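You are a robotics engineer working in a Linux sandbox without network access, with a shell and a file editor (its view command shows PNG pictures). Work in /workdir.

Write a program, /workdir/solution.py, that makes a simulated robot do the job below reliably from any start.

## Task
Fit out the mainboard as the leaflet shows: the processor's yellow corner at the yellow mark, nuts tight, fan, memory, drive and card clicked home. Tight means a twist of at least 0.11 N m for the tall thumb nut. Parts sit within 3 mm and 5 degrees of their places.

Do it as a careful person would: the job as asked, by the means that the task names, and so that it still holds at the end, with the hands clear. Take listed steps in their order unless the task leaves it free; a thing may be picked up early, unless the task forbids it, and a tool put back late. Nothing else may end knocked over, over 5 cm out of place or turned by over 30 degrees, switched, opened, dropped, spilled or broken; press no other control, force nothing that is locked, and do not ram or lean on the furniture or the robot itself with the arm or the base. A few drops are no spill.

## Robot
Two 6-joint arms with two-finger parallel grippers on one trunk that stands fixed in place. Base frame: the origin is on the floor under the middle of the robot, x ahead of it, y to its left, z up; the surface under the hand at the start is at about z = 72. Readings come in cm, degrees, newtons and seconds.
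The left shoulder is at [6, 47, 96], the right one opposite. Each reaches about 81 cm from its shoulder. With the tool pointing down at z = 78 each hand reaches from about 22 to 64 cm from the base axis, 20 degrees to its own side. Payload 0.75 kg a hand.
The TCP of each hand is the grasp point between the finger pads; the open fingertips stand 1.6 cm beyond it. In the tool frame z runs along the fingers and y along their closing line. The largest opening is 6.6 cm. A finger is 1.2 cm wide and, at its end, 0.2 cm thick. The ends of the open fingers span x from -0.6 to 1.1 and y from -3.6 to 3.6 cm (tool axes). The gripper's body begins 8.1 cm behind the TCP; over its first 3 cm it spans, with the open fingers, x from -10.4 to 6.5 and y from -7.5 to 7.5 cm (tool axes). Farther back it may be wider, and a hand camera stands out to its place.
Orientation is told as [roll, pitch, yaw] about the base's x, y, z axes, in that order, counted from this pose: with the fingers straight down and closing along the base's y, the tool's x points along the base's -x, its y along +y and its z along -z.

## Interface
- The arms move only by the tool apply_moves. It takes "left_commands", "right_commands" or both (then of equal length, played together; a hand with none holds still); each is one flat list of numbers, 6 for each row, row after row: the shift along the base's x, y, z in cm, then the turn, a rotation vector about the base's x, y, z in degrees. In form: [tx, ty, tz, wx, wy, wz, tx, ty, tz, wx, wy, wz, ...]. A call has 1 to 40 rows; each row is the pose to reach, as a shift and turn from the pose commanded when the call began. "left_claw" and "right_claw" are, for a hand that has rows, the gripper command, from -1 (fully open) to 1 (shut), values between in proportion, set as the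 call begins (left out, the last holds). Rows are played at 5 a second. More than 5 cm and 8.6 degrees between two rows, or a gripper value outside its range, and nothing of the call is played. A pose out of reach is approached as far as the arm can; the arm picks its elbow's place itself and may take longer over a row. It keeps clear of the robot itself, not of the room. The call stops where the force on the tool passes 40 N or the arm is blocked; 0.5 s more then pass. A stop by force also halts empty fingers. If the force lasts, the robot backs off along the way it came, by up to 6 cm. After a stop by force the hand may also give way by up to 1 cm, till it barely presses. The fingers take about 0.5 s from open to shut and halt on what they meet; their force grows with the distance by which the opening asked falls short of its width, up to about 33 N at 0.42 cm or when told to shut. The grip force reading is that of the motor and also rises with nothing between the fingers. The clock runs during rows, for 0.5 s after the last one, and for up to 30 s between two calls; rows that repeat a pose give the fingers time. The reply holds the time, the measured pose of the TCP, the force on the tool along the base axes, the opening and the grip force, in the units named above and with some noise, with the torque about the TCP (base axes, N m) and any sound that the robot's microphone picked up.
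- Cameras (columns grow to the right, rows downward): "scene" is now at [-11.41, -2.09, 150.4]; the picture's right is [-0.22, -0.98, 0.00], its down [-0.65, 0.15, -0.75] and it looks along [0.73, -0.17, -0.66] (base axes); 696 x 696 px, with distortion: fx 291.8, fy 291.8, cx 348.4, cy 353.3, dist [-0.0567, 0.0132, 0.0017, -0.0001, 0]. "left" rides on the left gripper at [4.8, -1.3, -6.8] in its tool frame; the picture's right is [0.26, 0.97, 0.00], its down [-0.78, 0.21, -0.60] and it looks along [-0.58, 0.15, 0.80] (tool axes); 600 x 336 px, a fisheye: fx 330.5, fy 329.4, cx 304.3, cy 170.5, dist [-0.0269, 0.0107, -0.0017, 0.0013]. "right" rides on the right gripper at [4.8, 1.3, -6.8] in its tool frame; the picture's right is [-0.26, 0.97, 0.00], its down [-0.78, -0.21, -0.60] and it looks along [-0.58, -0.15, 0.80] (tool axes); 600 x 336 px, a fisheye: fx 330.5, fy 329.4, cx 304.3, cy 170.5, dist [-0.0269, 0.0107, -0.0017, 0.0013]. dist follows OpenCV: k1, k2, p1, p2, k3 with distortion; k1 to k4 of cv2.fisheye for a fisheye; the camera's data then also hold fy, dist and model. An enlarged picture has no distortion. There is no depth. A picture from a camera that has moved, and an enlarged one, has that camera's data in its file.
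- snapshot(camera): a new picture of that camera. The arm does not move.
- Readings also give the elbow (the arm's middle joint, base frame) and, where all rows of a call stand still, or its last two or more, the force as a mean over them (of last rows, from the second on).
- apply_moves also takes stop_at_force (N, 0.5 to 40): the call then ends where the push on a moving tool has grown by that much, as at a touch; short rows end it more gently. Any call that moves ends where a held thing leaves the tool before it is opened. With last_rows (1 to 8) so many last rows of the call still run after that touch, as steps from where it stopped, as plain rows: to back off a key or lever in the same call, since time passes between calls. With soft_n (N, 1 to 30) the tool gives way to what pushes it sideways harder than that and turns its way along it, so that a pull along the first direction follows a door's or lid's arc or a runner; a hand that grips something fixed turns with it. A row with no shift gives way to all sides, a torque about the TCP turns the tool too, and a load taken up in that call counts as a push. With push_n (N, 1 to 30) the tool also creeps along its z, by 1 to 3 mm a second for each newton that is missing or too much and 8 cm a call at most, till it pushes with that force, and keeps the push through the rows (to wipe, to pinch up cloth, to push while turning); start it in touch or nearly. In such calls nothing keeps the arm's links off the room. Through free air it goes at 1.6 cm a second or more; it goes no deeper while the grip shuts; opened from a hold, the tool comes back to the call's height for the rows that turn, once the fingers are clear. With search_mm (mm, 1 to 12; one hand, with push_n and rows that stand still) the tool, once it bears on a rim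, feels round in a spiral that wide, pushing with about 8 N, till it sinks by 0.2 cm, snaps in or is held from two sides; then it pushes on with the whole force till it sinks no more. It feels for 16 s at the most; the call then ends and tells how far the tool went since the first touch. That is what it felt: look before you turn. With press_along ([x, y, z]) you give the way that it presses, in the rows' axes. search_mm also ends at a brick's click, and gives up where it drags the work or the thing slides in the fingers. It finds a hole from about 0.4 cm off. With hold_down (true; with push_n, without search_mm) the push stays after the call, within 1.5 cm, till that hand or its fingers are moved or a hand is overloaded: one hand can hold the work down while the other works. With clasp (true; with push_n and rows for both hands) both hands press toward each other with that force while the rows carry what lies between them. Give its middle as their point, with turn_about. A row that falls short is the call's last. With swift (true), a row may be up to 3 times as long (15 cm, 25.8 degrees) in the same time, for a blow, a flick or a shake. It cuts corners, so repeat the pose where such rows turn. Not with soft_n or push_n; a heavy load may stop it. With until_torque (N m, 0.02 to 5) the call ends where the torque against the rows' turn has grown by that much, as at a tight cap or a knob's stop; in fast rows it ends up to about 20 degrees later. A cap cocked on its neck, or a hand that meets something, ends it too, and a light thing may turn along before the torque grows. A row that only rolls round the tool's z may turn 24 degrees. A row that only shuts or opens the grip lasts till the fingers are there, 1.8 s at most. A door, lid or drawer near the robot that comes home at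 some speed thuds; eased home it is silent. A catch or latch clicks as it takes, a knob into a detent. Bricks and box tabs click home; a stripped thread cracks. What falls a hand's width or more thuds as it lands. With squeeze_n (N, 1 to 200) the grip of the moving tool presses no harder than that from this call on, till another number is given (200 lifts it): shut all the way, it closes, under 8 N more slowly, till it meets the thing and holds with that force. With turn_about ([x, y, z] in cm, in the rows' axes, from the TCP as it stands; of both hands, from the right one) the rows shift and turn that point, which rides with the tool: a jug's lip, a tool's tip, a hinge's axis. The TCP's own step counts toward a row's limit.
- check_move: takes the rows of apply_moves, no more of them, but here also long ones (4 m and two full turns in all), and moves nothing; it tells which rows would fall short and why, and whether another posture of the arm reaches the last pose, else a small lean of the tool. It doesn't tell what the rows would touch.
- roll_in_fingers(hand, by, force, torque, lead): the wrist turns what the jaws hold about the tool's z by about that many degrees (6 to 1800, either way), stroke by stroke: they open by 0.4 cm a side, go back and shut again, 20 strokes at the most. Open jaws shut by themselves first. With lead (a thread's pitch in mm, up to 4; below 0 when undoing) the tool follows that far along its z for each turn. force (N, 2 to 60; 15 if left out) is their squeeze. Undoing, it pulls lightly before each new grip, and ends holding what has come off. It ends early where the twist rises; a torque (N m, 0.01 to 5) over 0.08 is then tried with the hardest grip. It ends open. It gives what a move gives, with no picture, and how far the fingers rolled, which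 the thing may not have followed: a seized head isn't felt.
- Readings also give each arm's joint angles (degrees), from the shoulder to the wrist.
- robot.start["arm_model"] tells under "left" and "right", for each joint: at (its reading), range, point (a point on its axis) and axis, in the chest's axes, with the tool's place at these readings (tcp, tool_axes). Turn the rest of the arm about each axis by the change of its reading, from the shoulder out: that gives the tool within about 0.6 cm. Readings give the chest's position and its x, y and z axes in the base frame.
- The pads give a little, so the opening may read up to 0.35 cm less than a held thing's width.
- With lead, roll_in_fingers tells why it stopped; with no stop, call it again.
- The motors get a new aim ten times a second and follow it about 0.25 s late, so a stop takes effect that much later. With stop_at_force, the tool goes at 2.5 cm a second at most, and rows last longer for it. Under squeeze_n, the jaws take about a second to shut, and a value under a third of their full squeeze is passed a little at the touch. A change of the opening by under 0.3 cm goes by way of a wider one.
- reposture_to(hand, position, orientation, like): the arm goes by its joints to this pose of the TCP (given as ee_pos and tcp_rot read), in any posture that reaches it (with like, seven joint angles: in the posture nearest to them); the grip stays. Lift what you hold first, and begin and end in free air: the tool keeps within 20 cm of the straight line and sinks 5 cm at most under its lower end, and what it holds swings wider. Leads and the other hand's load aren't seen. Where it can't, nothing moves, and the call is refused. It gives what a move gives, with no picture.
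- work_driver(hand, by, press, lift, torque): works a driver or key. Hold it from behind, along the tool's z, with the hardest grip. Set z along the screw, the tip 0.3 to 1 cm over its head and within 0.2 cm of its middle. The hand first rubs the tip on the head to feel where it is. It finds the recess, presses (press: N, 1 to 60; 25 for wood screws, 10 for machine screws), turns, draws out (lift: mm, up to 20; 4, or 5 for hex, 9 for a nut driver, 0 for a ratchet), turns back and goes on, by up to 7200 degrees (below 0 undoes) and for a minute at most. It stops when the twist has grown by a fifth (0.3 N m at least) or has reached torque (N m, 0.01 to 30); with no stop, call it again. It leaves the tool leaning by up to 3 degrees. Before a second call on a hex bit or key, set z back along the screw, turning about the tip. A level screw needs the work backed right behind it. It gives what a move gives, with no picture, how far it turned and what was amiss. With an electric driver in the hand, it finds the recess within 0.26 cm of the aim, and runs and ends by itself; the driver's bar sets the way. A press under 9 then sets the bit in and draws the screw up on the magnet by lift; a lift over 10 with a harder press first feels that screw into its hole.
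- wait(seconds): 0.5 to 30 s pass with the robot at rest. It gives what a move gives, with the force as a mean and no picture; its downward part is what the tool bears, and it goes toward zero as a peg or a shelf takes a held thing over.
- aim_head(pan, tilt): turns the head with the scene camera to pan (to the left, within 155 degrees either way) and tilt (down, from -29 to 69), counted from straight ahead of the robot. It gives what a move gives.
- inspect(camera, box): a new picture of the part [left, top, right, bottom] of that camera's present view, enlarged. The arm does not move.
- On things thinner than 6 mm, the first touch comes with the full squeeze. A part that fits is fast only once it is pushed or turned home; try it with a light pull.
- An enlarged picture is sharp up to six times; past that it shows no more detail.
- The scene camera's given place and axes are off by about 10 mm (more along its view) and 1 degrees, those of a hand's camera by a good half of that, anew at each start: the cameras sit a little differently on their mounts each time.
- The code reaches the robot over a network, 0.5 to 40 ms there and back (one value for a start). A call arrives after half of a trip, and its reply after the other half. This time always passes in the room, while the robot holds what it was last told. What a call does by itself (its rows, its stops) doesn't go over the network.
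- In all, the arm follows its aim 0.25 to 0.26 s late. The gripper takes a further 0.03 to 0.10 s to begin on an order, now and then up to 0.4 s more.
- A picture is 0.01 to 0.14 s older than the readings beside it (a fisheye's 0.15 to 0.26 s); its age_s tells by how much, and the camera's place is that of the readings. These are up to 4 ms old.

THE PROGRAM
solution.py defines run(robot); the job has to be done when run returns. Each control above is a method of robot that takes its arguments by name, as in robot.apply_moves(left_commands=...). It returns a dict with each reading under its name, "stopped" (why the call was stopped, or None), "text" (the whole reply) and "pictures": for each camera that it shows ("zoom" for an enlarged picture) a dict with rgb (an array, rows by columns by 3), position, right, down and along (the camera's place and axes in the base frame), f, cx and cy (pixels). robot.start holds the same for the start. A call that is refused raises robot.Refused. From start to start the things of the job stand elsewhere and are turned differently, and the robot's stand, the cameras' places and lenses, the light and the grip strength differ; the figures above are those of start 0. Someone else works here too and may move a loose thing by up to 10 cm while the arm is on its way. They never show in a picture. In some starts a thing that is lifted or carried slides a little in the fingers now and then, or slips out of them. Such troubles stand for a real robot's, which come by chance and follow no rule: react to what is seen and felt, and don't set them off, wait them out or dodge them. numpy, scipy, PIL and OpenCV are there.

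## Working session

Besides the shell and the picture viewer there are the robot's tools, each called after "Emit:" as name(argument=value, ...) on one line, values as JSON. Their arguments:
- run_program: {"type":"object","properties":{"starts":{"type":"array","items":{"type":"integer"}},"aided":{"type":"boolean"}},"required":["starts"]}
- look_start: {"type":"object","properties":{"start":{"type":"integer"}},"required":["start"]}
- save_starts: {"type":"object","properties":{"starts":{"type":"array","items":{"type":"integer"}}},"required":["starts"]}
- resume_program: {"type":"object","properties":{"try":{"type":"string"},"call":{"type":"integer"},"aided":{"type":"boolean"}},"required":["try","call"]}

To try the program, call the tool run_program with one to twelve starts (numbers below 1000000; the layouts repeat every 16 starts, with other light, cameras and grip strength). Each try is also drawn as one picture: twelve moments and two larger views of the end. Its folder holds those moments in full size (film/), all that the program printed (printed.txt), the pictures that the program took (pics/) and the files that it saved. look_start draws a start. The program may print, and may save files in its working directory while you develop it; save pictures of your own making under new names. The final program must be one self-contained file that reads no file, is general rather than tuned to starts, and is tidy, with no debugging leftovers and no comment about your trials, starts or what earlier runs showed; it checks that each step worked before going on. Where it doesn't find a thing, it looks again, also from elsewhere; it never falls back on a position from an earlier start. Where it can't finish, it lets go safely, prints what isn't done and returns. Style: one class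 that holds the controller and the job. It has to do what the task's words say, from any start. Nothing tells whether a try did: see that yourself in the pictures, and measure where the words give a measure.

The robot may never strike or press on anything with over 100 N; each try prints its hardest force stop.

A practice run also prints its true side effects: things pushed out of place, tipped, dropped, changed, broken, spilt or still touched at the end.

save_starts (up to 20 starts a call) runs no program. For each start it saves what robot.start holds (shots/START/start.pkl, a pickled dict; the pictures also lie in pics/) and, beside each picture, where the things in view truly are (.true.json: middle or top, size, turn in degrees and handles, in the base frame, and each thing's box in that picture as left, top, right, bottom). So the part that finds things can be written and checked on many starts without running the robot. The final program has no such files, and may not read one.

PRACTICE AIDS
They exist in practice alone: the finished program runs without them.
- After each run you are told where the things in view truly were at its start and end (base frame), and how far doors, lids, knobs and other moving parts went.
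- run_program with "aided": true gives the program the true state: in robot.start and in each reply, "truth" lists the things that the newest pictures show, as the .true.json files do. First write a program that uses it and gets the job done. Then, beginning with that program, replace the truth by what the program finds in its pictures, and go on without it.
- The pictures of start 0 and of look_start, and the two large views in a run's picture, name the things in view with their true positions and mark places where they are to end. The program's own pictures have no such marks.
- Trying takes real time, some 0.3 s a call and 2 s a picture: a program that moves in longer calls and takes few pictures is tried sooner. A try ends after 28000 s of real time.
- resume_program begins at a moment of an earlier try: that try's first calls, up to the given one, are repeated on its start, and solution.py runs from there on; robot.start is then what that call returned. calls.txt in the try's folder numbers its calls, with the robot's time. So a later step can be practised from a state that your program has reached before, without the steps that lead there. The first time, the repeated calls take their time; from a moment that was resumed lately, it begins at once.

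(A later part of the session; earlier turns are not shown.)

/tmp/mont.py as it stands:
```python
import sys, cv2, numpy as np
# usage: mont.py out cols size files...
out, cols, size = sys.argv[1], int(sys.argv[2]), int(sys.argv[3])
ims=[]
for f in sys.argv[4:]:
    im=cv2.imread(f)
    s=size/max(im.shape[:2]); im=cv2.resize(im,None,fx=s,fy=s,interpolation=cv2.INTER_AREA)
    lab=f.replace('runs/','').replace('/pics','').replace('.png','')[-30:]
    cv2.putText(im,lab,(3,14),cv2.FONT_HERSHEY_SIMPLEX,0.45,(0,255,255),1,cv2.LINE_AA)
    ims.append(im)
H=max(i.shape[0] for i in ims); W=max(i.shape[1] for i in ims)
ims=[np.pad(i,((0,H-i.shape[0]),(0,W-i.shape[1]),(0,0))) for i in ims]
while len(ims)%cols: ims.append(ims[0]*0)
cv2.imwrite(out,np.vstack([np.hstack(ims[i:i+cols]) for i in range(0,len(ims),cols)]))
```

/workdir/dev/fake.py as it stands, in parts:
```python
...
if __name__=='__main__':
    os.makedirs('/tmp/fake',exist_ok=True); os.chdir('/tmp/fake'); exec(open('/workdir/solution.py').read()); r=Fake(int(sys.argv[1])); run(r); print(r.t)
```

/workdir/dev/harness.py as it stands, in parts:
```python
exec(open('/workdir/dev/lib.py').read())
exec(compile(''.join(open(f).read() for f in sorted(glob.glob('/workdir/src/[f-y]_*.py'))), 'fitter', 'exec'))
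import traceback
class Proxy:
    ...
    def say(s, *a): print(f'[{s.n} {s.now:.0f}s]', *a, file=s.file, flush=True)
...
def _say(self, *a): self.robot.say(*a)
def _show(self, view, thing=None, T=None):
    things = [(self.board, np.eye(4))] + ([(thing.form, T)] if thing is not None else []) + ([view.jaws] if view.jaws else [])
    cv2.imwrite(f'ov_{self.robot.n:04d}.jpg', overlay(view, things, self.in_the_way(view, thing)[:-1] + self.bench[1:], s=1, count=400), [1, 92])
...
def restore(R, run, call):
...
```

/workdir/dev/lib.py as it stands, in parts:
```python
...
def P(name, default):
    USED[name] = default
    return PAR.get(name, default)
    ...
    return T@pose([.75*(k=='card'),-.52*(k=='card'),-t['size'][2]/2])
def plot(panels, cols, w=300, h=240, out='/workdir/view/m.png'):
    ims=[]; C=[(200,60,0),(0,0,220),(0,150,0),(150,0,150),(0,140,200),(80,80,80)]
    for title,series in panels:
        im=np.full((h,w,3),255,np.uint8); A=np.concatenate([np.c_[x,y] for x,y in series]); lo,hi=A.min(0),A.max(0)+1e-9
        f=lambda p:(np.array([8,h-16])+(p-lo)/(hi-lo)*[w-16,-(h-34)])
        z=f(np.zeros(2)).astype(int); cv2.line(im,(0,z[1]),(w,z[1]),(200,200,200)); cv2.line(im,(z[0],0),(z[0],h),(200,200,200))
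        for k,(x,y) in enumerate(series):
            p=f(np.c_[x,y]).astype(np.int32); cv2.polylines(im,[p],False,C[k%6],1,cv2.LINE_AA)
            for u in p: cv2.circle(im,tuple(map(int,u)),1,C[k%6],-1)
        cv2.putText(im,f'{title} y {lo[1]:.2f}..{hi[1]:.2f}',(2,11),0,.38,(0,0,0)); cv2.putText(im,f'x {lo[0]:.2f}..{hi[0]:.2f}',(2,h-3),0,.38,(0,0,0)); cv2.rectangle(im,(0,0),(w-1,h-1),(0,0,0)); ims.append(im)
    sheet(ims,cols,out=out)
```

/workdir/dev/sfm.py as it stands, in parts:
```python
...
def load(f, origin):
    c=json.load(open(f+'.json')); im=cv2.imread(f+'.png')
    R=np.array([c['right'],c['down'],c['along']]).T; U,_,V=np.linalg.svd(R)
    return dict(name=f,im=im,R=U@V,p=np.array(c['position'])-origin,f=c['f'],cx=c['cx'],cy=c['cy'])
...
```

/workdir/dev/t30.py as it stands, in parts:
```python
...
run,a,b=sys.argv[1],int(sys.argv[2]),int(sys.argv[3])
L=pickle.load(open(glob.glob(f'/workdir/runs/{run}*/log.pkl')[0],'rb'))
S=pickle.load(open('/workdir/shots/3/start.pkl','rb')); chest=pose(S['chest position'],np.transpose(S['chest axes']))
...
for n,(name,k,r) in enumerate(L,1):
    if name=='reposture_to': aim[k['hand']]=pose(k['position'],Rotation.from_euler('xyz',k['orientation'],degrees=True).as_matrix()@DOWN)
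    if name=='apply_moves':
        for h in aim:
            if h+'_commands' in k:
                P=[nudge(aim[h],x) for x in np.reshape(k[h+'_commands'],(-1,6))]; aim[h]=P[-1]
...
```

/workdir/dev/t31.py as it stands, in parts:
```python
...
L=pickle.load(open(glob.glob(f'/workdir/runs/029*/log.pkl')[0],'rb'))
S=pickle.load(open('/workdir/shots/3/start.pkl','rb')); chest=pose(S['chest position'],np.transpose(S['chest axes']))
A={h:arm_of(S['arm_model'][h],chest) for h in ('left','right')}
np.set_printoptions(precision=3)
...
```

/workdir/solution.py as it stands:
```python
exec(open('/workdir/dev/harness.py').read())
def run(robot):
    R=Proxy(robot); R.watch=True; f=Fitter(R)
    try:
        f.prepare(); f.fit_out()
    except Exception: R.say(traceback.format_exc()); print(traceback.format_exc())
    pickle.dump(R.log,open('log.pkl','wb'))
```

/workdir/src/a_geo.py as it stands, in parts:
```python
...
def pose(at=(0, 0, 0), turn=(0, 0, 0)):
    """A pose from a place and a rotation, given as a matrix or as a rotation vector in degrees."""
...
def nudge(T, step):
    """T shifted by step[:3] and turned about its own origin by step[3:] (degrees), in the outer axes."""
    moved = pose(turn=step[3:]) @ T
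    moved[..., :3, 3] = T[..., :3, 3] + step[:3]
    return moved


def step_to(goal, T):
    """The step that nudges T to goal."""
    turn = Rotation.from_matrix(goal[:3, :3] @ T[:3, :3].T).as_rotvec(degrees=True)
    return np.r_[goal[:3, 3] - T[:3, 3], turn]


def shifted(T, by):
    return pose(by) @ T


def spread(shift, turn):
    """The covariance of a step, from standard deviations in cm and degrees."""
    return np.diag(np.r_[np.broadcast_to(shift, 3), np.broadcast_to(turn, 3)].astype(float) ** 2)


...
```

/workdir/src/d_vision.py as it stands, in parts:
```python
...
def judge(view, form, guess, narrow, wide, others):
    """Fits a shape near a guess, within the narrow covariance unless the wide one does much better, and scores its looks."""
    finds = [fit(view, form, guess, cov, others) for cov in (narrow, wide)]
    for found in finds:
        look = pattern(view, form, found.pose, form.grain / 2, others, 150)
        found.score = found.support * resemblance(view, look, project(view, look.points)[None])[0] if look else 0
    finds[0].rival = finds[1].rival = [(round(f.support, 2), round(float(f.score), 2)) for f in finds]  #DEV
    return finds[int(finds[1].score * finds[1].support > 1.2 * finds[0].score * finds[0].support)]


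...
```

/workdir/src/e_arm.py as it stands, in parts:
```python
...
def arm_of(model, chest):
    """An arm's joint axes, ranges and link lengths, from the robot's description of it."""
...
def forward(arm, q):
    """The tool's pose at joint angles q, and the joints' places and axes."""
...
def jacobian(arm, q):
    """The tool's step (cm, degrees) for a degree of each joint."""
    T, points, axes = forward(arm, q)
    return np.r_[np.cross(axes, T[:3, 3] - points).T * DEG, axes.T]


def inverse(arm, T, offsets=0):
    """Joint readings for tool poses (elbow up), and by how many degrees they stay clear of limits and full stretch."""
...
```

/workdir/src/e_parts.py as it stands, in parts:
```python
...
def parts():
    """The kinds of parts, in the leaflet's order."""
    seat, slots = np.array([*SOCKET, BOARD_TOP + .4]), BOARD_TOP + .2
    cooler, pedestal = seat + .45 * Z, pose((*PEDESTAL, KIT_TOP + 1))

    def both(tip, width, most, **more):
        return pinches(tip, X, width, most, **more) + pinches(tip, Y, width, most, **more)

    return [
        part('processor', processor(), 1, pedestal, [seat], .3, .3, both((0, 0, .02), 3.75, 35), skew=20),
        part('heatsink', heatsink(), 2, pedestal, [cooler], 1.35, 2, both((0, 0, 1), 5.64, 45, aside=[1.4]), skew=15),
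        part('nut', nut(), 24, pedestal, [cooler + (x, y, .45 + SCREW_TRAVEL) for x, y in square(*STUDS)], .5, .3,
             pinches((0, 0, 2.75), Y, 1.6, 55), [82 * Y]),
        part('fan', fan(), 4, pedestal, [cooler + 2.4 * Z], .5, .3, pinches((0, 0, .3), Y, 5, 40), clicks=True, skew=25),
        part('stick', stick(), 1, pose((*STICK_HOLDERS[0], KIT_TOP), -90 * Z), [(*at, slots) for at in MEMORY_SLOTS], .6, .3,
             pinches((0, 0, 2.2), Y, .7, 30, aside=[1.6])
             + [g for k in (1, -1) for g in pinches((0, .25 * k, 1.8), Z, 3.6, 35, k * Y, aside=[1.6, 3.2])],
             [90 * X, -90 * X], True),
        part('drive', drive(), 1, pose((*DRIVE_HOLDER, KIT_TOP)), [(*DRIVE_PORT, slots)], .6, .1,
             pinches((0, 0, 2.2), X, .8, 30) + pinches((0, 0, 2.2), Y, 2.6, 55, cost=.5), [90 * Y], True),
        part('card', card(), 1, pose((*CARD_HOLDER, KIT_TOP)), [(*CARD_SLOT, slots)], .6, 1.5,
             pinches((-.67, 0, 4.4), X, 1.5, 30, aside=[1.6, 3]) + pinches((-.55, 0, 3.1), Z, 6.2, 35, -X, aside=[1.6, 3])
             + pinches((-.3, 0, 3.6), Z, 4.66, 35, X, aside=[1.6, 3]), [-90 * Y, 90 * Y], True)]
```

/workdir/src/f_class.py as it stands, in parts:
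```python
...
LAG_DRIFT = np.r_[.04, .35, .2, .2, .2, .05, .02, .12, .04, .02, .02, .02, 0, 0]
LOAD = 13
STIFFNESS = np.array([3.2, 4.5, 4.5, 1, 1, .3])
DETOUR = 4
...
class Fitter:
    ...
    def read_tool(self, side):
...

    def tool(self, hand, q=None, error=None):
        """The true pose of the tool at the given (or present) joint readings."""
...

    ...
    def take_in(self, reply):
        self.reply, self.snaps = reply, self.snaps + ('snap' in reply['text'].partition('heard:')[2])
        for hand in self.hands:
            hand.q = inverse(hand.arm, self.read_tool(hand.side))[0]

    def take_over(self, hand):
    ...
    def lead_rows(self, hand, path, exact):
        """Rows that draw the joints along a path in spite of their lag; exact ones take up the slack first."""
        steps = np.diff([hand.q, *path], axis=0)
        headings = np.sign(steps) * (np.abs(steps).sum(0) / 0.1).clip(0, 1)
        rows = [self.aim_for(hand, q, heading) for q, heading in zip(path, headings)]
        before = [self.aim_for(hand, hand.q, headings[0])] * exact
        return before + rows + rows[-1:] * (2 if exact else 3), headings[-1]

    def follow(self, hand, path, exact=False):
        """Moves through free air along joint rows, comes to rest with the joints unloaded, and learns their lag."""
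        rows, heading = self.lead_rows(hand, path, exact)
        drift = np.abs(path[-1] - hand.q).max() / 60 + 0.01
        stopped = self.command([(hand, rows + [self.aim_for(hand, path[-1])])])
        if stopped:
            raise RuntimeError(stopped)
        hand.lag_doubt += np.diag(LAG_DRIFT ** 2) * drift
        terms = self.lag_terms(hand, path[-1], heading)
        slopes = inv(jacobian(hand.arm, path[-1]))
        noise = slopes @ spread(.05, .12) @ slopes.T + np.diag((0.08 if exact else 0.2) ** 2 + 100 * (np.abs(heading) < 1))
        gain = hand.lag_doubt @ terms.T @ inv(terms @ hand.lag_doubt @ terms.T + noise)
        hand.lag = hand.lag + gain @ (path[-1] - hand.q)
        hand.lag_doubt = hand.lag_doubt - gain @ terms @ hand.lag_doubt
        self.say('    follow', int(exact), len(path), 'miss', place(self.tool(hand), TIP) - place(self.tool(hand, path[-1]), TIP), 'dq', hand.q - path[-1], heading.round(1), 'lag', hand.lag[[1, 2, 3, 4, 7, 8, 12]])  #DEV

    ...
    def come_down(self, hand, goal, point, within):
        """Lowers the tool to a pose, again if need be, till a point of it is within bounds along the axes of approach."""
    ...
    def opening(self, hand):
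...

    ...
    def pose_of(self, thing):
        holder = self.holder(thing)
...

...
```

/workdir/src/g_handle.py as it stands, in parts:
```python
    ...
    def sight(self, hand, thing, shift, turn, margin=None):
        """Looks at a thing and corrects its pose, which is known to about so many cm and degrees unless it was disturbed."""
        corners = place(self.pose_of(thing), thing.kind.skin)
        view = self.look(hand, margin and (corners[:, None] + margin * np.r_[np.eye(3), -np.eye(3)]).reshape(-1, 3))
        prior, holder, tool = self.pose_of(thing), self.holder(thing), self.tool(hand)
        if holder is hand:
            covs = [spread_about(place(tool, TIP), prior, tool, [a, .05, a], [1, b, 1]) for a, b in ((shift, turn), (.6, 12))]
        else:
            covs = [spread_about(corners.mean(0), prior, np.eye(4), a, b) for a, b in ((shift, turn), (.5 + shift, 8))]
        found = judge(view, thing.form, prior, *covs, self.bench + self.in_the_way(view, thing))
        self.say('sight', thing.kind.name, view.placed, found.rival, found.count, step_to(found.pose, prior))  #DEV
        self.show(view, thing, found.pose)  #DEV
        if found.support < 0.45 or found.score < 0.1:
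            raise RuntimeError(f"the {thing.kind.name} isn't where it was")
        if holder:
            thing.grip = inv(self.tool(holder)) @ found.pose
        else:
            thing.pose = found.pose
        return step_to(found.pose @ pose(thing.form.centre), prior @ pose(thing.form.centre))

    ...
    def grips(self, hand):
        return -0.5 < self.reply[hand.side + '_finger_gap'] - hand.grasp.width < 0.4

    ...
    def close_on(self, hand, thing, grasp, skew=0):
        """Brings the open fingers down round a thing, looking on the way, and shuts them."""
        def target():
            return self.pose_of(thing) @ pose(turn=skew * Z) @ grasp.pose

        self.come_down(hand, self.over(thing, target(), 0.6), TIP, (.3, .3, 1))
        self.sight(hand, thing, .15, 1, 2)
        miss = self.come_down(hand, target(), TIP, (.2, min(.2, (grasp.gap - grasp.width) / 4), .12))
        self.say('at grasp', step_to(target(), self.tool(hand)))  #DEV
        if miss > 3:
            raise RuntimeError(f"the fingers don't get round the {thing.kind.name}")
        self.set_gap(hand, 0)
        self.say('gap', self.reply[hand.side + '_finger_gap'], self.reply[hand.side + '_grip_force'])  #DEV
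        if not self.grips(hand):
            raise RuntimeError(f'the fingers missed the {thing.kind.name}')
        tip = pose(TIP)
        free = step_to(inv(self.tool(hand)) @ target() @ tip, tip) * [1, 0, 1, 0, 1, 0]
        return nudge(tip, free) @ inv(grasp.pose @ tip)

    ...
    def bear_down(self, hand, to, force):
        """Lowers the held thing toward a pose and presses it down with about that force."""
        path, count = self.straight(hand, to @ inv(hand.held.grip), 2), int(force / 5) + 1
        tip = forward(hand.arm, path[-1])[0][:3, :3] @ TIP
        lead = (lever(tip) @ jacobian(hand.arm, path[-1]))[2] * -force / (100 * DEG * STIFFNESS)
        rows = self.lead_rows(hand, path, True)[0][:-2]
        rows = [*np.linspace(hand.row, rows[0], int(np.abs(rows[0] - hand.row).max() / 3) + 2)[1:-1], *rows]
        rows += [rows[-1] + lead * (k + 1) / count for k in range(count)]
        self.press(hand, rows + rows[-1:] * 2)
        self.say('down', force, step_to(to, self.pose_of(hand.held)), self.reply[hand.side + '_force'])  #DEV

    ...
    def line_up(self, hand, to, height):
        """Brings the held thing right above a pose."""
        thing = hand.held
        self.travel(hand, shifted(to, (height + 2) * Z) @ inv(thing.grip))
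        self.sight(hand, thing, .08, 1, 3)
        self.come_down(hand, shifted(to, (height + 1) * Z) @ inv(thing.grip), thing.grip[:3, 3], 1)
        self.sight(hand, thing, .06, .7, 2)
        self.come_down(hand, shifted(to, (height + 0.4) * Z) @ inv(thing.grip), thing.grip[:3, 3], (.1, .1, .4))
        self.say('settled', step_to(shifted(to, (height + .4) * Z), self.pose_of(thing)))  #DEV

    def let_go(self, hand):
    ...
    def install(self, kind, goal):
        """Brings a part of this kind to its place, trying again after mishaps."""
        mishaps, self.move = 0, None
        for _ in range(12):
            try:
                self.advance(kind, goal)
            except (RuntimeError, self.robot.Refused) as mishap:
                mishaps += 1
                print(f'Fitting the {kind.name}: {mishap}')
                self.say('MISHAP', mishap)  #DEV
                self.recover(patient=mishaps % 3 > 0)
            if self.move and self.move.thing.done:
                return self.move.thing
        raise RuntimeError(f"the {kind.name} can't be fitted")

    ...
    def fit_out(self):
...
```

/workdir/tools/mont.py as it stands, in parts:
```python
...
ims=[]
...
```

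```bash
cd /workdir; python - <<'E'
import re
def sub(f,a,b,n=1):
    s=open(f).read(); assert s.count(a)>=1,(f,a); open(f,'w').write(s.replace(a,b) if n==0 else s.replace(a,b,n))
F,G='src/f_class.py','src/g_handle.py'
sub(F,"""            hand.q = inverse(hand.arm, self.read_tool(hand.side))[0]
""","""            q = np.array(reply[hand.side + '_joint angles'])[JOINTS]
            rest = reply[hand.side + '_ee_pos'] - forward(hand.arm, q)[0][:3, 3]
            hand.q = q + np.linalg.pinv(jacobian(hand.arm, q)[:3], 0.15) @ rest
""")
sub(F,"rows[-1:] * (2 if exact else 3), headings[-1]","rows[-1:] * 3, headings[-1]")
sub(F,"""        slopes = inv(jacobian(hand.arm, path[-1]))
        noise = slopes @ spread(.05, .12) @ slopes.T + np.diag((0.08 if exact else 0.2) ** 2 + 100 * (np.abs(heading) < 1))
""","""        noise = np.diag((LAG_NOISE * (1 if exact else 2)) ** 2 + 100 * (np.abs(heading) < 1))
""")
sub(F,"LOAD = 13\n","LAG_NOISE = np.array([.07, .2, .12, .12, .12, .15])\nLOAD = 13\n")
sub(G,"return -0.5 < self.reply[hand.side + '_finger_gap'] - hand.grasp.width < 0.4","return 0.8 * hand.grasp.width - 0.15 < self.reply[hand.side + '_finger_gap'] < hand.grasp.width + 0.4")
sub(G,"found.score < 0.1:","found.score < 0.04:")
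sub(G,"""        self.come_down(hand, shifted(to, (height + 1) * Z) @ inv(thing.grip), thing.grip[:3, 3], 1)
        self.sight(hand, thing, .06, .7, 2)
        self.come_down(hand, shifted(to, (height + 0.4) * Z) @ inv(thing.grip), thing.grip[:3, 3], (.1, .1, .4))
        self.say('settled', step_to(shifted(to, (height + .4) * Z), self.pose_of(thing)))  #DEV
""","""        self.come_down(hand, shifted(to, (height + 0.8) * Z) @ inv(thing.grip), thing.grip[:3, 3], (.3, .3, .6))
        self.sight(hand, thing, .06, .7, 2)
        self.say('settled', step_to(shifted(to, (height + .8) * Z), self.pose_of(thing)))  #DEV
""")
sub(G,"(grasp.gap - grasp.width) / 4), .12))","(grasp.gap - grasp.width) / 4), min(.3, thing.form.high[:, 2].max() / 3)))")
sub(G,"rows = self.lead_rows(hand, path, True)[0][:-2]","rows = self.lead_rows(hand, path, True)[0][:-3]")
sub('src/e_parts.py',"both((0, 0, .02), 3.75, 35)","both((0, 0, 0), 3.75, 35)")
sub('src/d_vision.py',"(round(f.support, 2), round","(round(float(f.support), 2), round")
E
cat > dev/resume.py <<'E'
exec(open('/workdir/dev/harness.py').read())
def run(robot):
    R=Proxy(robot); R.watch=True; f=restore(R,'RUN',CALL)
    try:
        PRE
        f.fit_out()
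    except Exception: R.say(traceback.format_exc()); print(traceback.format_exc())
    pickle.dump(R.log,open('log.pkl','wb'))
E
cat > tools/res.sh <<'E'
#!/bin/bash
# res.sh run call [pre]
python - "$@" <<'P'
import sys
s=open('/workdir/dev/resume.py').read().replace('RUN',sys.argv[1]).replace('CALL',sys.argv[2]).replace('PRE',sys.argv[3] if len(sys.argv)>3 else 'pass')
open('/workdir/solution.py','w').write(s)
P
E
chmod +x tools/res.sh; sed -i 's/for _ in range(12):\n            try/X/' src/g_handle.py; sed -i "s/self.say('MISHAP', mishap)  #DEV/self.say('MISHAP', mishap); assert mishaps < 4  #DEV/" src/g_handle.py; tools/res.sh 029 107; cat solution.py
```

```text
exec(open('/workdir/dev/harness.py').read())
def run(robot):
    R=Proxy(robot); R.watch=True; f=restore(R,'029',107)
    try:
        pass
        f.fit_out()
    except Exception: R.say(traceback.format_exc()); print(traceback.format_exc())
    pickle.dump(R.log,open('log.pkl','wb'))
```

Emit:
resume_program(try="029_start3", call=107, aided=true)

```text
start 3: the program ran to its end; ended at 284 s after 37 calls; force stops 0; side effects: mb nut0 is still touched; picture: runs/030_start3/film.png
truly, at the start (base frame, cm): processor middle [37.0, 16.0, 74.4], turned -90.0 degrees; finned heatsink middle [45.8, 36.6, 74.5], turned -30.0 degrees; tall thumb nut middle [32.5, 12.5, 75.1], turned 167.0 degrees; tall thumb nut middle [25.2, 19.0, 73.9], turned 167.0 degrees; tall thumb nut middle [31.6, 25.9, 75.1], turned 144.0 degrees; tall thumb nut middle [33.0, 37.1, 73.9], turned -74.0 degrees; white heatsink fan middle [45.5, 16.0, 73.9], turned -90.0 degrees; red memory stick middle [29.9, -26.5, 75.0], turned 180.0 degrees; red memory stick middle [34.9, -26.5, 75.0], turned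 180.0 degrees; plug-in drive middle [32.5, -38.0, 75.0], turned -90.0 degrees; graphics card middle [43.8, -27.0, 76.7], turned -90.0 degrees; test mainboard middle [40.3, -3.0, 75.6], turned -90.0 degrees; blue kit board middle [38.5, -3.0, 73.2], turned -90.0 degrees; mainboard leaflet middle [64.3, 7.6, 85.7], turned -89.0 degrees
truly, at the end (base frame, cm): finned heatsink middle [42.9, -1.6, 77.5], turned 90.0 degrees; tall thumb nut middle [32.4, 12.5, 77.8], turned 166.0 degrees; tall thumb nut middle [25.2, 19.0, 73.9], turned 167.0 degrees; tall thumb nut middle [31.6, 25.9, 75.1], turned 144.0 degrees; tall thumb nut middle [33.0, 37.1, 73.9], turned -74.0 degrees; white heatsink fan middle [45.5, 16.0, 73.9], turned -90.0 degrees; red memory stick middle [29.9, -26.5, 75.0], turned 180.0 degrees; red memory stick middle [34.9, -26.5, 75.0], turned 180.0 degrees; plug-in drive middle [32.5, -38.0, 75.0], turned -90.0 degrees; graphics card middle [43.8, -27.0, 76.7], turned -90.0 degrees; test mainboard middle [40.3, -3.0, 75.6], turned -90.0 degrees; blue kit board middle [38.5, -3.0, 73.2], turned -90.0 degrees; mainboard leaflet middle [64.3, 7.6, 85.7], turned -89.0 degrees; laptop battery middle [28.0, -64.0, 72.8], turned -89.0 degrees; solid state drive middle [37.0, -60.0, 72.7], turned -92.0 degrees; blue parts tray middle [32.5, -71.0, 72.9], turned -90.0 degrees
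Fitting the nut: the nut isn't where it was
Fitting the nut: the nut isn't where it was
Fitting the nut: the nut isn't where it was
Fitting the nut: the nut isn't where it was
Traceback (most recent call last):
  File "fitter", line 789, in install
  File "fitter", line 778, in advance
  File "fitter", line 580, in pick
  File "fitter", line 522, in sight
RuntimeError: the nut isn't where it was

During handling of the above exception, another exception occurred:

Traceback (most recent call last):
  File "solution.py", line 6, in run
    f.fit_out()
    ~~~~~~~~~^^
  File "fitter", line 812, in fit_out
  File "fitter", line 793, in install
AssertionError
```

```bash
cd /workdir; d=runs/030_start3; cut -c1-220 $d/log.txt | head -50; python tools/mont.py view/m.png 4 450 $d/ov_*.jpg
```

```text
[107 220s] checkpoint nut
[107 220s] PLAN nut left 0.9 pitch 10 0 skew 0.0 True False
[108 226s]     follow 0 19 miss [-0.14  0.01 -0.1 ] dq [ 0.14  0.1   0.06 -0.05  0.06  0.04] [-1.  1.  1.  1. -1. -1.] lag [-1.24 -0.19  0.01  0.17  1.31  0.35  3.77]
[109 226s] learn 0.75 1508 [-0.21 -0.12  0.03 -0.04 -0.05 -0.24]
[109 226s] sight nut True [(0.71, 0.16), (0.7, 0.15)] 215 [ 0.02  0.02 -0.13  0.25 -0.01 -0.  ]
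[110 229s]     follow 1 3 miss [-0.03  0.01  0.2 ] dq [-0.04 -0.19 -0.12  0.07  0.49 -0.08] [ 1.  1.  1.  1. -1. -1.] lag [-1.15 -0.12 -0.04 -0.18  1.33  0.36  3.51]
[111 229s] sight nut False [(0.6, 0.07), (0.6, 0.07)] 350 [-0.04  0.    0.11 -0.23  0.1   0.21]
[112 232s]     follow 1 3 miss [-0.01 -0.07 -0.07] dq [ 0.08  0.09 -0.    0.04 -0.2   0.03] [-0.6  1.   1.   1.  -1.  -1. ] lag [-1.18 -0.11 -0.05 -0.09  1.32  0.36  3.58]
[112 232s] at grasp [ 0.02  0.07  0.07  0.07  0.07 -0.01]
[113 233s] gap 1.49 22.2
[114 236s]     follow 1 4 miss [ 0.14 -0.16  0.29] dq [ 0.   -0.33 -0.11  0.01 -0.1  -0.19] [-0. -1. -1. -1.  1.  1.] lag [-1.02 -0.06 -0.06 -0.05  1.22  0.33  3.7 ]
[115 236s] sight nut False [(0.49, 0.03), (0.49, 0.03)] 344 [-0.03  0.07  0.02  0.51  0.16  0.4 ]
[115 236s] MISHAP the nut isn't where it was
[116 237s] took over [-0.   -0.01  0.04  0.   -0.13  0.  ]
[117 238s] took over [-0.03 -0.23  0.03 -0.03  0.04 -0.1 ]
[118 242s]     follow 0 13 miss [ 0.06  0.07 -0.04] dq [-0.04 -0.06  0.19 -0.16 -0.19  0.29] [-1.  1. -1. -1.  1.  1.] lag [-1.   -0.16  0.02  0.04  1.22  0.34  3.59]
[119 242s] learn 0.75 2045 [ 0.03  0.01 -0.01 -0.04  0.32  0.19]
[119 242s] sight nut True [(0.49, 0.02), (0.49, 0.02)] 330 [-0.07  0.01  0.02  0.05  0.48  0.06]
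[119 242s] MISHAP the nut isn't where it was
[120 243s] took over [ 0.02 -0.01 -0.   -0.02  0.    0.  ]
[121 245s]     follow 1 4 miss [ 0.03 -0.02 -0.21] dq [-0.01  0.22  0.    0.01 -0.23  0.29] [-0. -1. -1. -1.  1.  1.] lag [-1.14 -0.17  0.01  0.19  1.27  0.34  3.46]
[122 246s] took over [-0.  -0.1  0.  -0.   0.   0. ]
[123 248s]     follow 0 1 miss [0.03 0.01 0.04] dq [ 0.01  0.23 -0.57 -0.14  0.57 -0.16] [-1.  1.  1.  1. -1. -1.] lag [-1.19 -0.03  0.04  0.08  1.24  0.41  3.5 ]
[124 248s] learn 0.65 1718 [-0.11  0.05  0.09  0.01  0.15 -0.13]
[124 248s] sight nut True [(0.49, 0.02), (0.49, 0.02)] 329 [-0.06  0.01  0.03  0.08  0.48  0.1 ]
[124 248s] MISHAP the nut isn't where it was
[125 249s] took over [ 0.02  0.01 -0.13  0.01  0.07  0.  ]
[126 251s]     follow 1 4 miss [-0.08  0.1  -0.46] dq [-0.01 -0.04  0.96  0.02 -0.87 -0.13] [-0. -1. -1. -1.  1.  1.] lag [-1.18 -0.44  0.03  0.45  1.23  0.49  3.43]
[127 252s] took over [ 0.02 -0.14 -0.    0.03  0.24  0.  ]
[128 256s]     follow 0 14 miss [-0.12  0.02  0.21] dq [ 0.07 -0.24 -0.03  0.01  0.5   0.01] [ 1.  1.  1.  1. -1. -1.] lag [-1.09 -0.43  0.03  0.2   1.26  0.49  3.21]
[129 259s] down 1 [ 0.07 -0.04 -0.08 -0.08 -0.51  0.07] [-0.5, 0.0, 8.4]
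[132 263s]     follow 1 3 miss [ 0.21 -0.24  0.35] dq [ 0.01 -0.32 -0.29  0.01 -0.04 -0.13] [ 0. -1. -1. -1.  1.  1.] lag [-0.88 -0.25  0.02  0.22  1.19  0.45  3.44]
[136 267s] PLAN nut left 0.9 pitch 10 0 skew 0.0 True False
[137 276s]     follow 0 16 miss [ 0.17 -0.05 -0.22] dq [-0.11  0.68 -0.72 -0.09  0.41  0.11] [ 1.  1. -1.  1. -1.  1.] lag [-1.2   0.09  0.06  0.02  1.11  0.43  3.44]
[138 276s] learn 0.64 1278 [-0.05 -0.05  0.02  0.06 -0.17 -0.15]
[138 276s] sight nut True [(0.76, 0.2), (0.77, 0.19)] 217 [ 0.05  0.03 -0.11  0.21 -0.51  0.4 ]
[139 279s]     follow 1 3 miss [-0.15  0.09 -0.05] dq [ 0.05 -0.15  0.41  0.07 -0.21  0.1 ] [ 1.  1.  1. -1. -1.  1.] lag [-1.12 -0.16  0.02  0.16  1.13  0.36  3.44]
[140 279s] sight nut False [(0.59, 0.07), (0.59, 0.07)] 346 [-0.04  0.05  0.08 -0.17  0.52  0.21]
[141 281s]     follow 1 2 miss [-0.07 -0.12  0.09] dq [ 0.22 -0.04 -0.16 -0.15  0.17  0.05] [-1.  1. -1.  1. -1. -1.] lag [-1.1  -0.09  0.08  0.08  1.13  0.33  3.46]
[141 281s] at grasp [ 0.07  0.13 -0.09 -0.03  0.08  0.31]
[142 282s] gap 1.5 22.9
[143 284s]     follow 1 4 miss [ 0.01 -0.05  0.17] dq [-0.01 -0.22  0.    0.11  0.07 -0.09] [-0. -1. -1. -1.  1.  1.] lag [-1.   -0.09  0.04  0.05  1.06  0.33  3.44]
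[144 284s] sight nut False [(0.52, 0.03), (0.53, 0.03)] 346 [-0.03  0.02  0.05  0.1  -0.36  0.45]
[144 284s] MISHAP the nut isn't where it was
[144 284s] Traceback (most recent call last):
  File "fitter", line 789, in install
  File "fitter", line 778, in advance
  File "fitter", line 580, in pick
  File "fitter", line 522, in sight
RuntimeError: the nut isn't where it was
```

View /workdir/view/m.png

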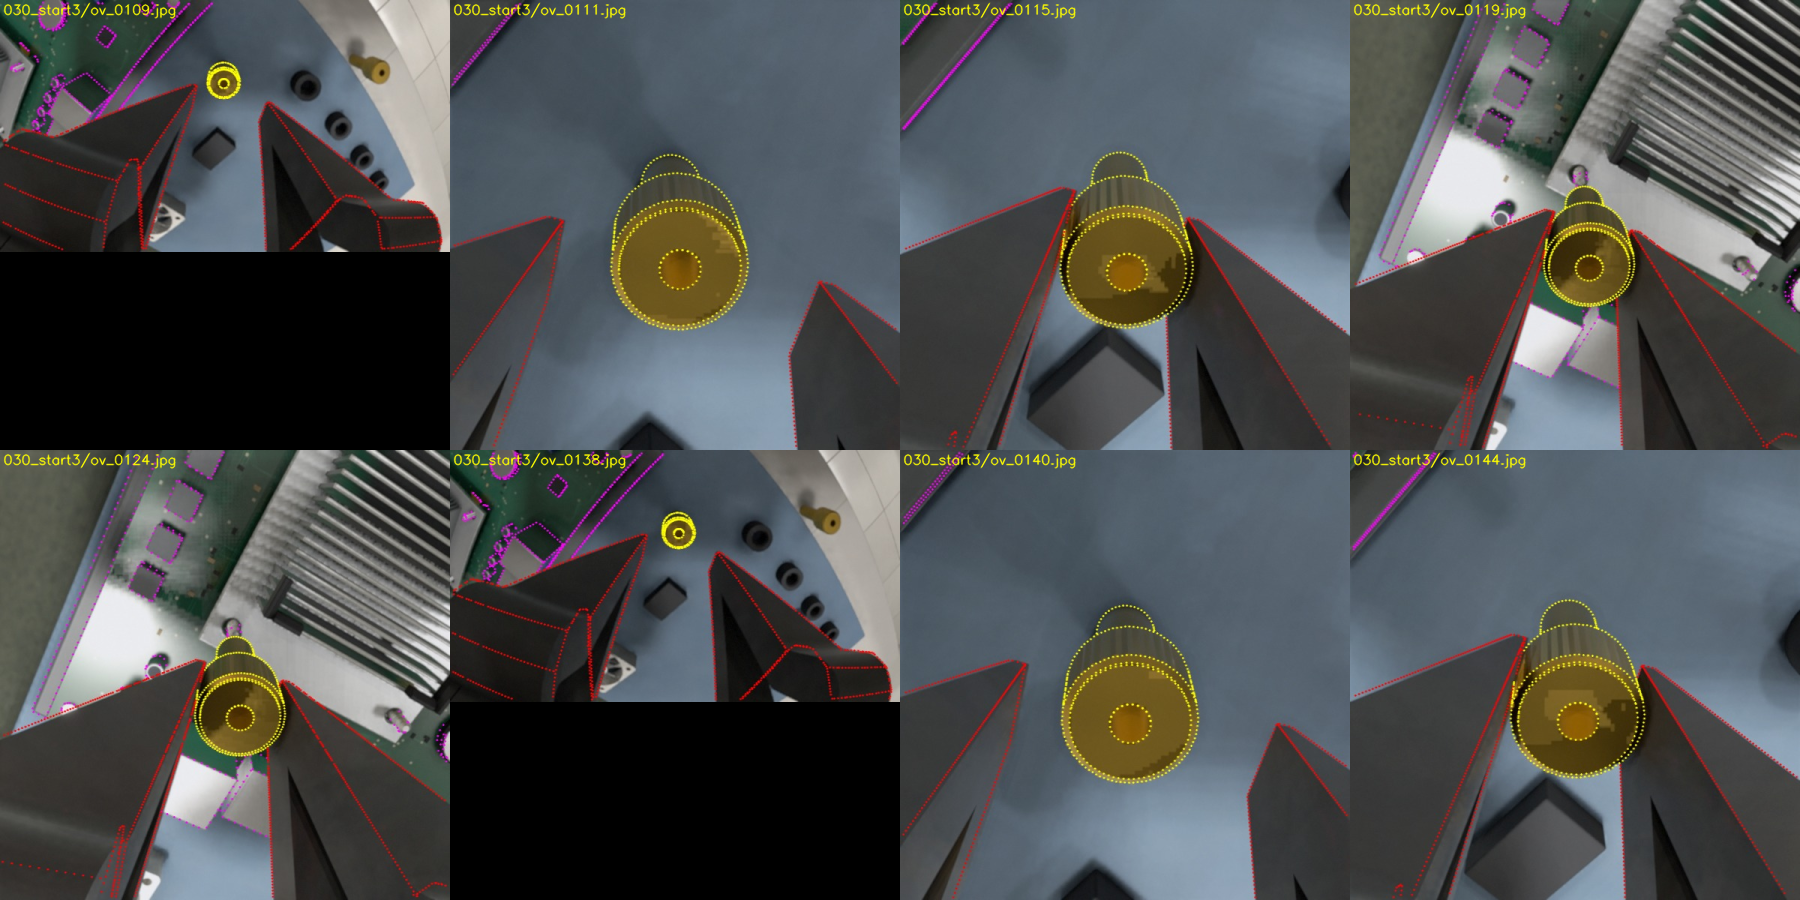

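```bash
cd /workdir; cat > dev/t32.py <<'E'
exec(open('/workdir/dev/harness.py').read())
S=pickle.load(open('/workdir/shots/3/start.pkl','rb')); chest=pose(S['chest position'],np.transpose(S['chest axes']))
A={h:arm_of(S['arm_model'][h],chest) for h in ('left','right')}; D=[]
for run in sys.argv[1:]:
  L=pickle.load(open(glob.glob(f'/workdir/runs/{run}*/log.pkl')[0],'rb')); aim={}; last={}
  for n,(name,k,r) in enumerate(L,1):
    if name=='reposture_to': aim[k['hand']]=pose(k['position'],Rotation.from_euler('xyz',k['orientation'],degrees=True).as_matrix()@DOWN)
    if name=='apply_moves':
        for h in aim:
            if h+'_commands' in k:
                R=np.reshape(k[h+'_commands'],(-1,6)); P=[nudge(aim[h],x) for x in R]; aim[h]=P[-1]
                if len(R)>4 and np.abs(R[-2]-R[-4]).max()<1e-6 and np.abs(R[-1]-R[-2]).max()>1e-3:
                    Q=inverse(A[h],np.array(P))[0]; q=np.array(r[h+'_joint angles'])[JOINTS]
                    j=np.flatnonzero(np.abs(Q[:-1]-Q[-2]).max(1)>1e-4); step=Q[-2]-Q[j[-1]] if len(j) else Q[-2]*0
                    D.append(np.r_[h=='left',Q[-2]-q,np.sign(Q[-2]-Q[-1]),step,q,q-last[h],len(R)])
    for h in A:
        if h+'_joint angles' in r: last[h]=np.array(r[h+'_joint angles'])[JOINTS]
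D=np.array(D); print(len(D)); D=D[D[:,0]==1]; pan=[]
for j in range(6):
    pan.append((f'J{j+1} lead vs laststep',[(D[:,13+j].clip(-3,3),D[:,1+j])]))
for j in range(6):
    pan.append((f'J{j+1} lead vs total',[(D[:,25+j].clip(-4,4),D[:,1+j])]))
for j in range(6):
    pan.append((f'J{j+1} lead vs q',[(D[D[:,7+j]==s,19+j],D[D[:,7+j]==s,1+j]) for s in (1,-1)]))
src=open('/workdir/dev/lib.py').read(); exec(src[src.index('def plot'):].replace("cv2.polylines(im,[p],False,C[k%6],1,cv2.LINE_AA)","0").replace("u)),1,","u)),2,"))
plot(pan,6)
E
python dev/t32.py 029 030
```

```text
86
```

View /workdir/view/m.png

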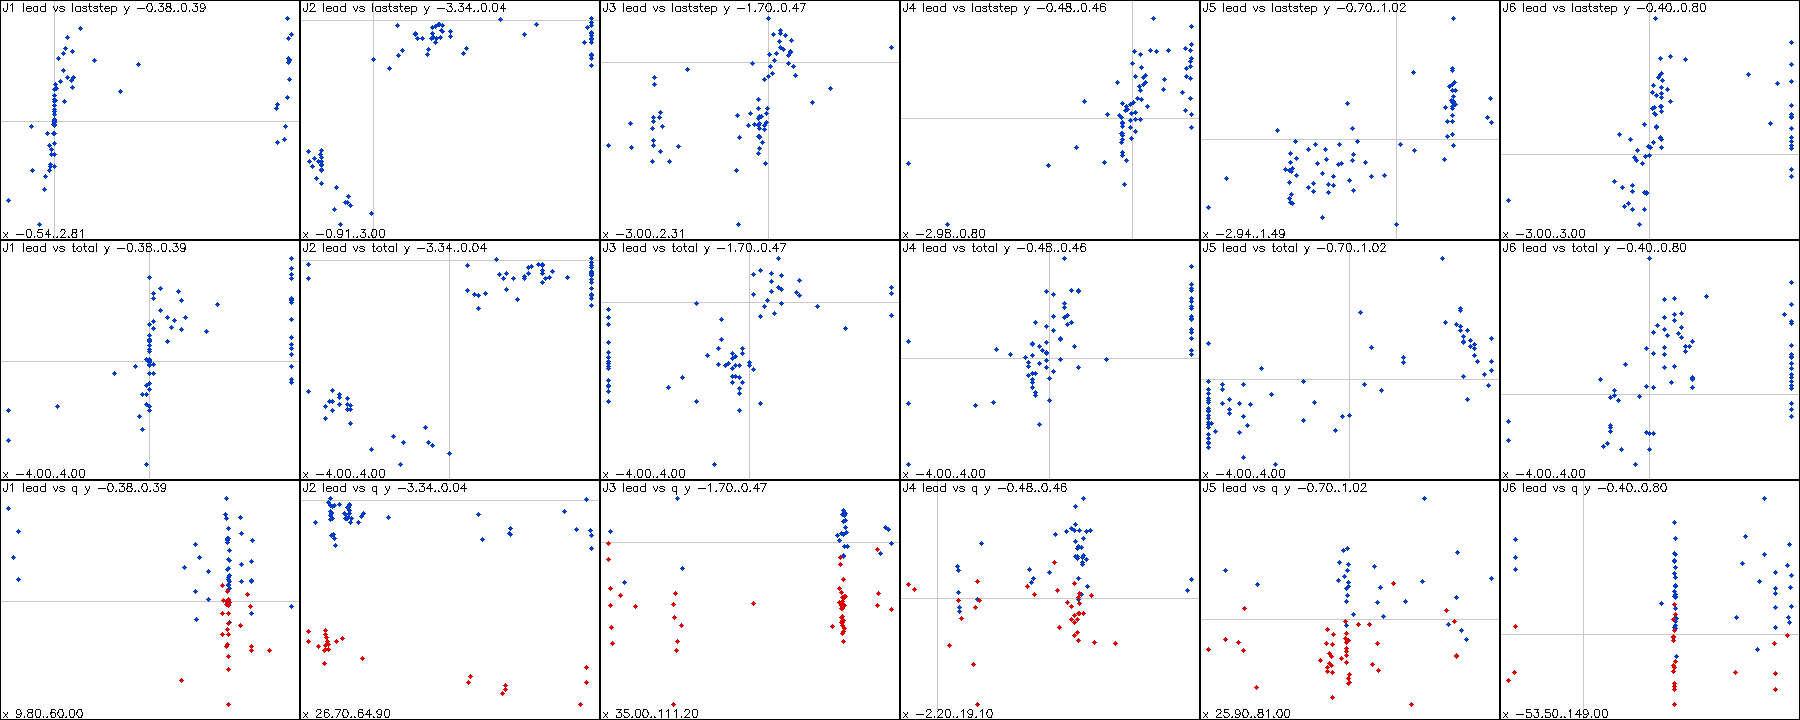

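```bash
cd /workdir; cat > tools/ed.py <<'E'
def sub(f,a,b,n=1):
    s=open(f).read(); assert s.count(a)>=1,(f,a); open(f,'w').write(s.replace(a,b) if n==0 else s.replace(a,b,n))
A,B,C,D,EA,EP,F,G=['/workdir/src/'+x+'.py' for x in ('a_geo','b_solids','c_models','d_vision','e_arm','e_parts','f_class','g_handle')]
H='/workdir/dev/harness.py'
E
python - <<'E'
exec(open('/workdir/tools/ed.py').read())
sub(G,"if found.support < 0.45 or found.score < 0.04:","if found.support < (0.3 if holder else 0.4):")
sub(G,"self.show(view, thing, found.pose)","self.show(view, thing, found.pose, prior)")
sub(H,"def _show(self, view, thing=None, T=None):\n","""def _show(self, view, thing=None, T=None, prior=None):
    v = Record(**vars(view) | dict(rgb=cv2.imencode('.png', view.rgb.astype(np.uint8))[1], blurred={}, jaws=None))
    pickle.dump((v, thing and thing.kind.name, T, prior, [(t.kind.name, self.pose_of(t)) for t in self.things if t is not thing], [(self.tool(h), self.opening(h), h.held is thing) for h in self.hands if h.camera.pose is view.pose]), open(f'view_{self.robot.n:04d}.pkl', 'wb'))
""")
sub(G,"assert mishaps < 4","assert mishaps < 7")
E
```

```text
(no output)
```

Emit:
resume_program(try="029_start3", call=107, aided=true)

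```text
start 3: the program ran to its end; ended at 824 s after 327 calls; force stops 0; side effects: none; picture: runs/031_start3/film.png
truly, at the start (base frame, cm): processor middle [37.0, 16.0, 74.4], turned -90.0 degrees; finned heatsink middle [45.8, 36.6, 74.5], turned -30.0 degrees; tall thumb nut middle [32.5, 12.5, 75.1], turned 167.0 degrees; tall thumb nut middle [25.2, 19.0, 73.9], turned 167.0 degrees; tall thumb nut middle [31.6, 25.9, 75.1], turned 144.0 degrees; tall thumb nut middle [33.0, 37.1, 73.9], turned -74.0 degrees; white heatsink fan middle [45.5, 16.0, 73.9], turned -90.0 degrees; red memory stick middle [29.9, -26.5, 75.0], turned 180.0 degrees; red memory stick middle [34.9, -26.5, 75.0], turned 180.0 degrees; plug-in drive middle [32.5, -38.0, 75.0], turned -90.0 degrees; graphics card middle [43.8, -27.0, 76.7], turned -90.0 degrees; test mainboard middle [40.3, -3.0, 75.6], turned -90.0 degrees; blue kit board middle [38.5, -3.0, 73.2], turned -90.0 degrees; mainboard leaflet middle [64.3, 7.6, 85.7], turned -89.0 degrees
truly, at the end (base frame, cm): finned heatsink middle [42.9, -1.5, 77.5], turned 90.0 degrees; tall thumb nut middle [45.9, 2.4, 78.5], turned 88.0 degrees; tall thumb nut middle [39.9, 2.4, 78.5], turned 135.0 degrees; tall thumb nut middle [45.9, -5.4, 78.5], turned 165.0 degrees; tall thumb nut middle [39.9, -5.4, 78.5], turned -11.0 degrees; white heatsink fan middle [42.9, -1.5, 79.2], turned -90.0 degrees; red memory stick middle [41.8, -12.1, 77.2], turned -90.0 degrees; red memory stick middle [41.9, -9.7, 77.2], turned -90.0 degrees; plug-in drive middle [32.3, -8.9, 77.2], turned -91.0 degrees; graphics card middle [32.8, 0.6, 78.9], turned -90.0 degrees; laptop battery middle [28.0, -64.0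, 72.8], turned -89.0 degrees; solid state drive middle [37.0, -60.0, 72.7], turned -92.0 degrees; blue brush middle [27.0, 71.3, 72.3], turned -82.0 degrees; blue parts tray middle [32.5, -71.0, 72.9], turned -90.0 degrees; plastic spudger middle [31.0, 71.0, 72.2], turned -94.0 degrees; solid state drive middle [37.0, -71.5, 72.7], turned -87.0 degrees
```

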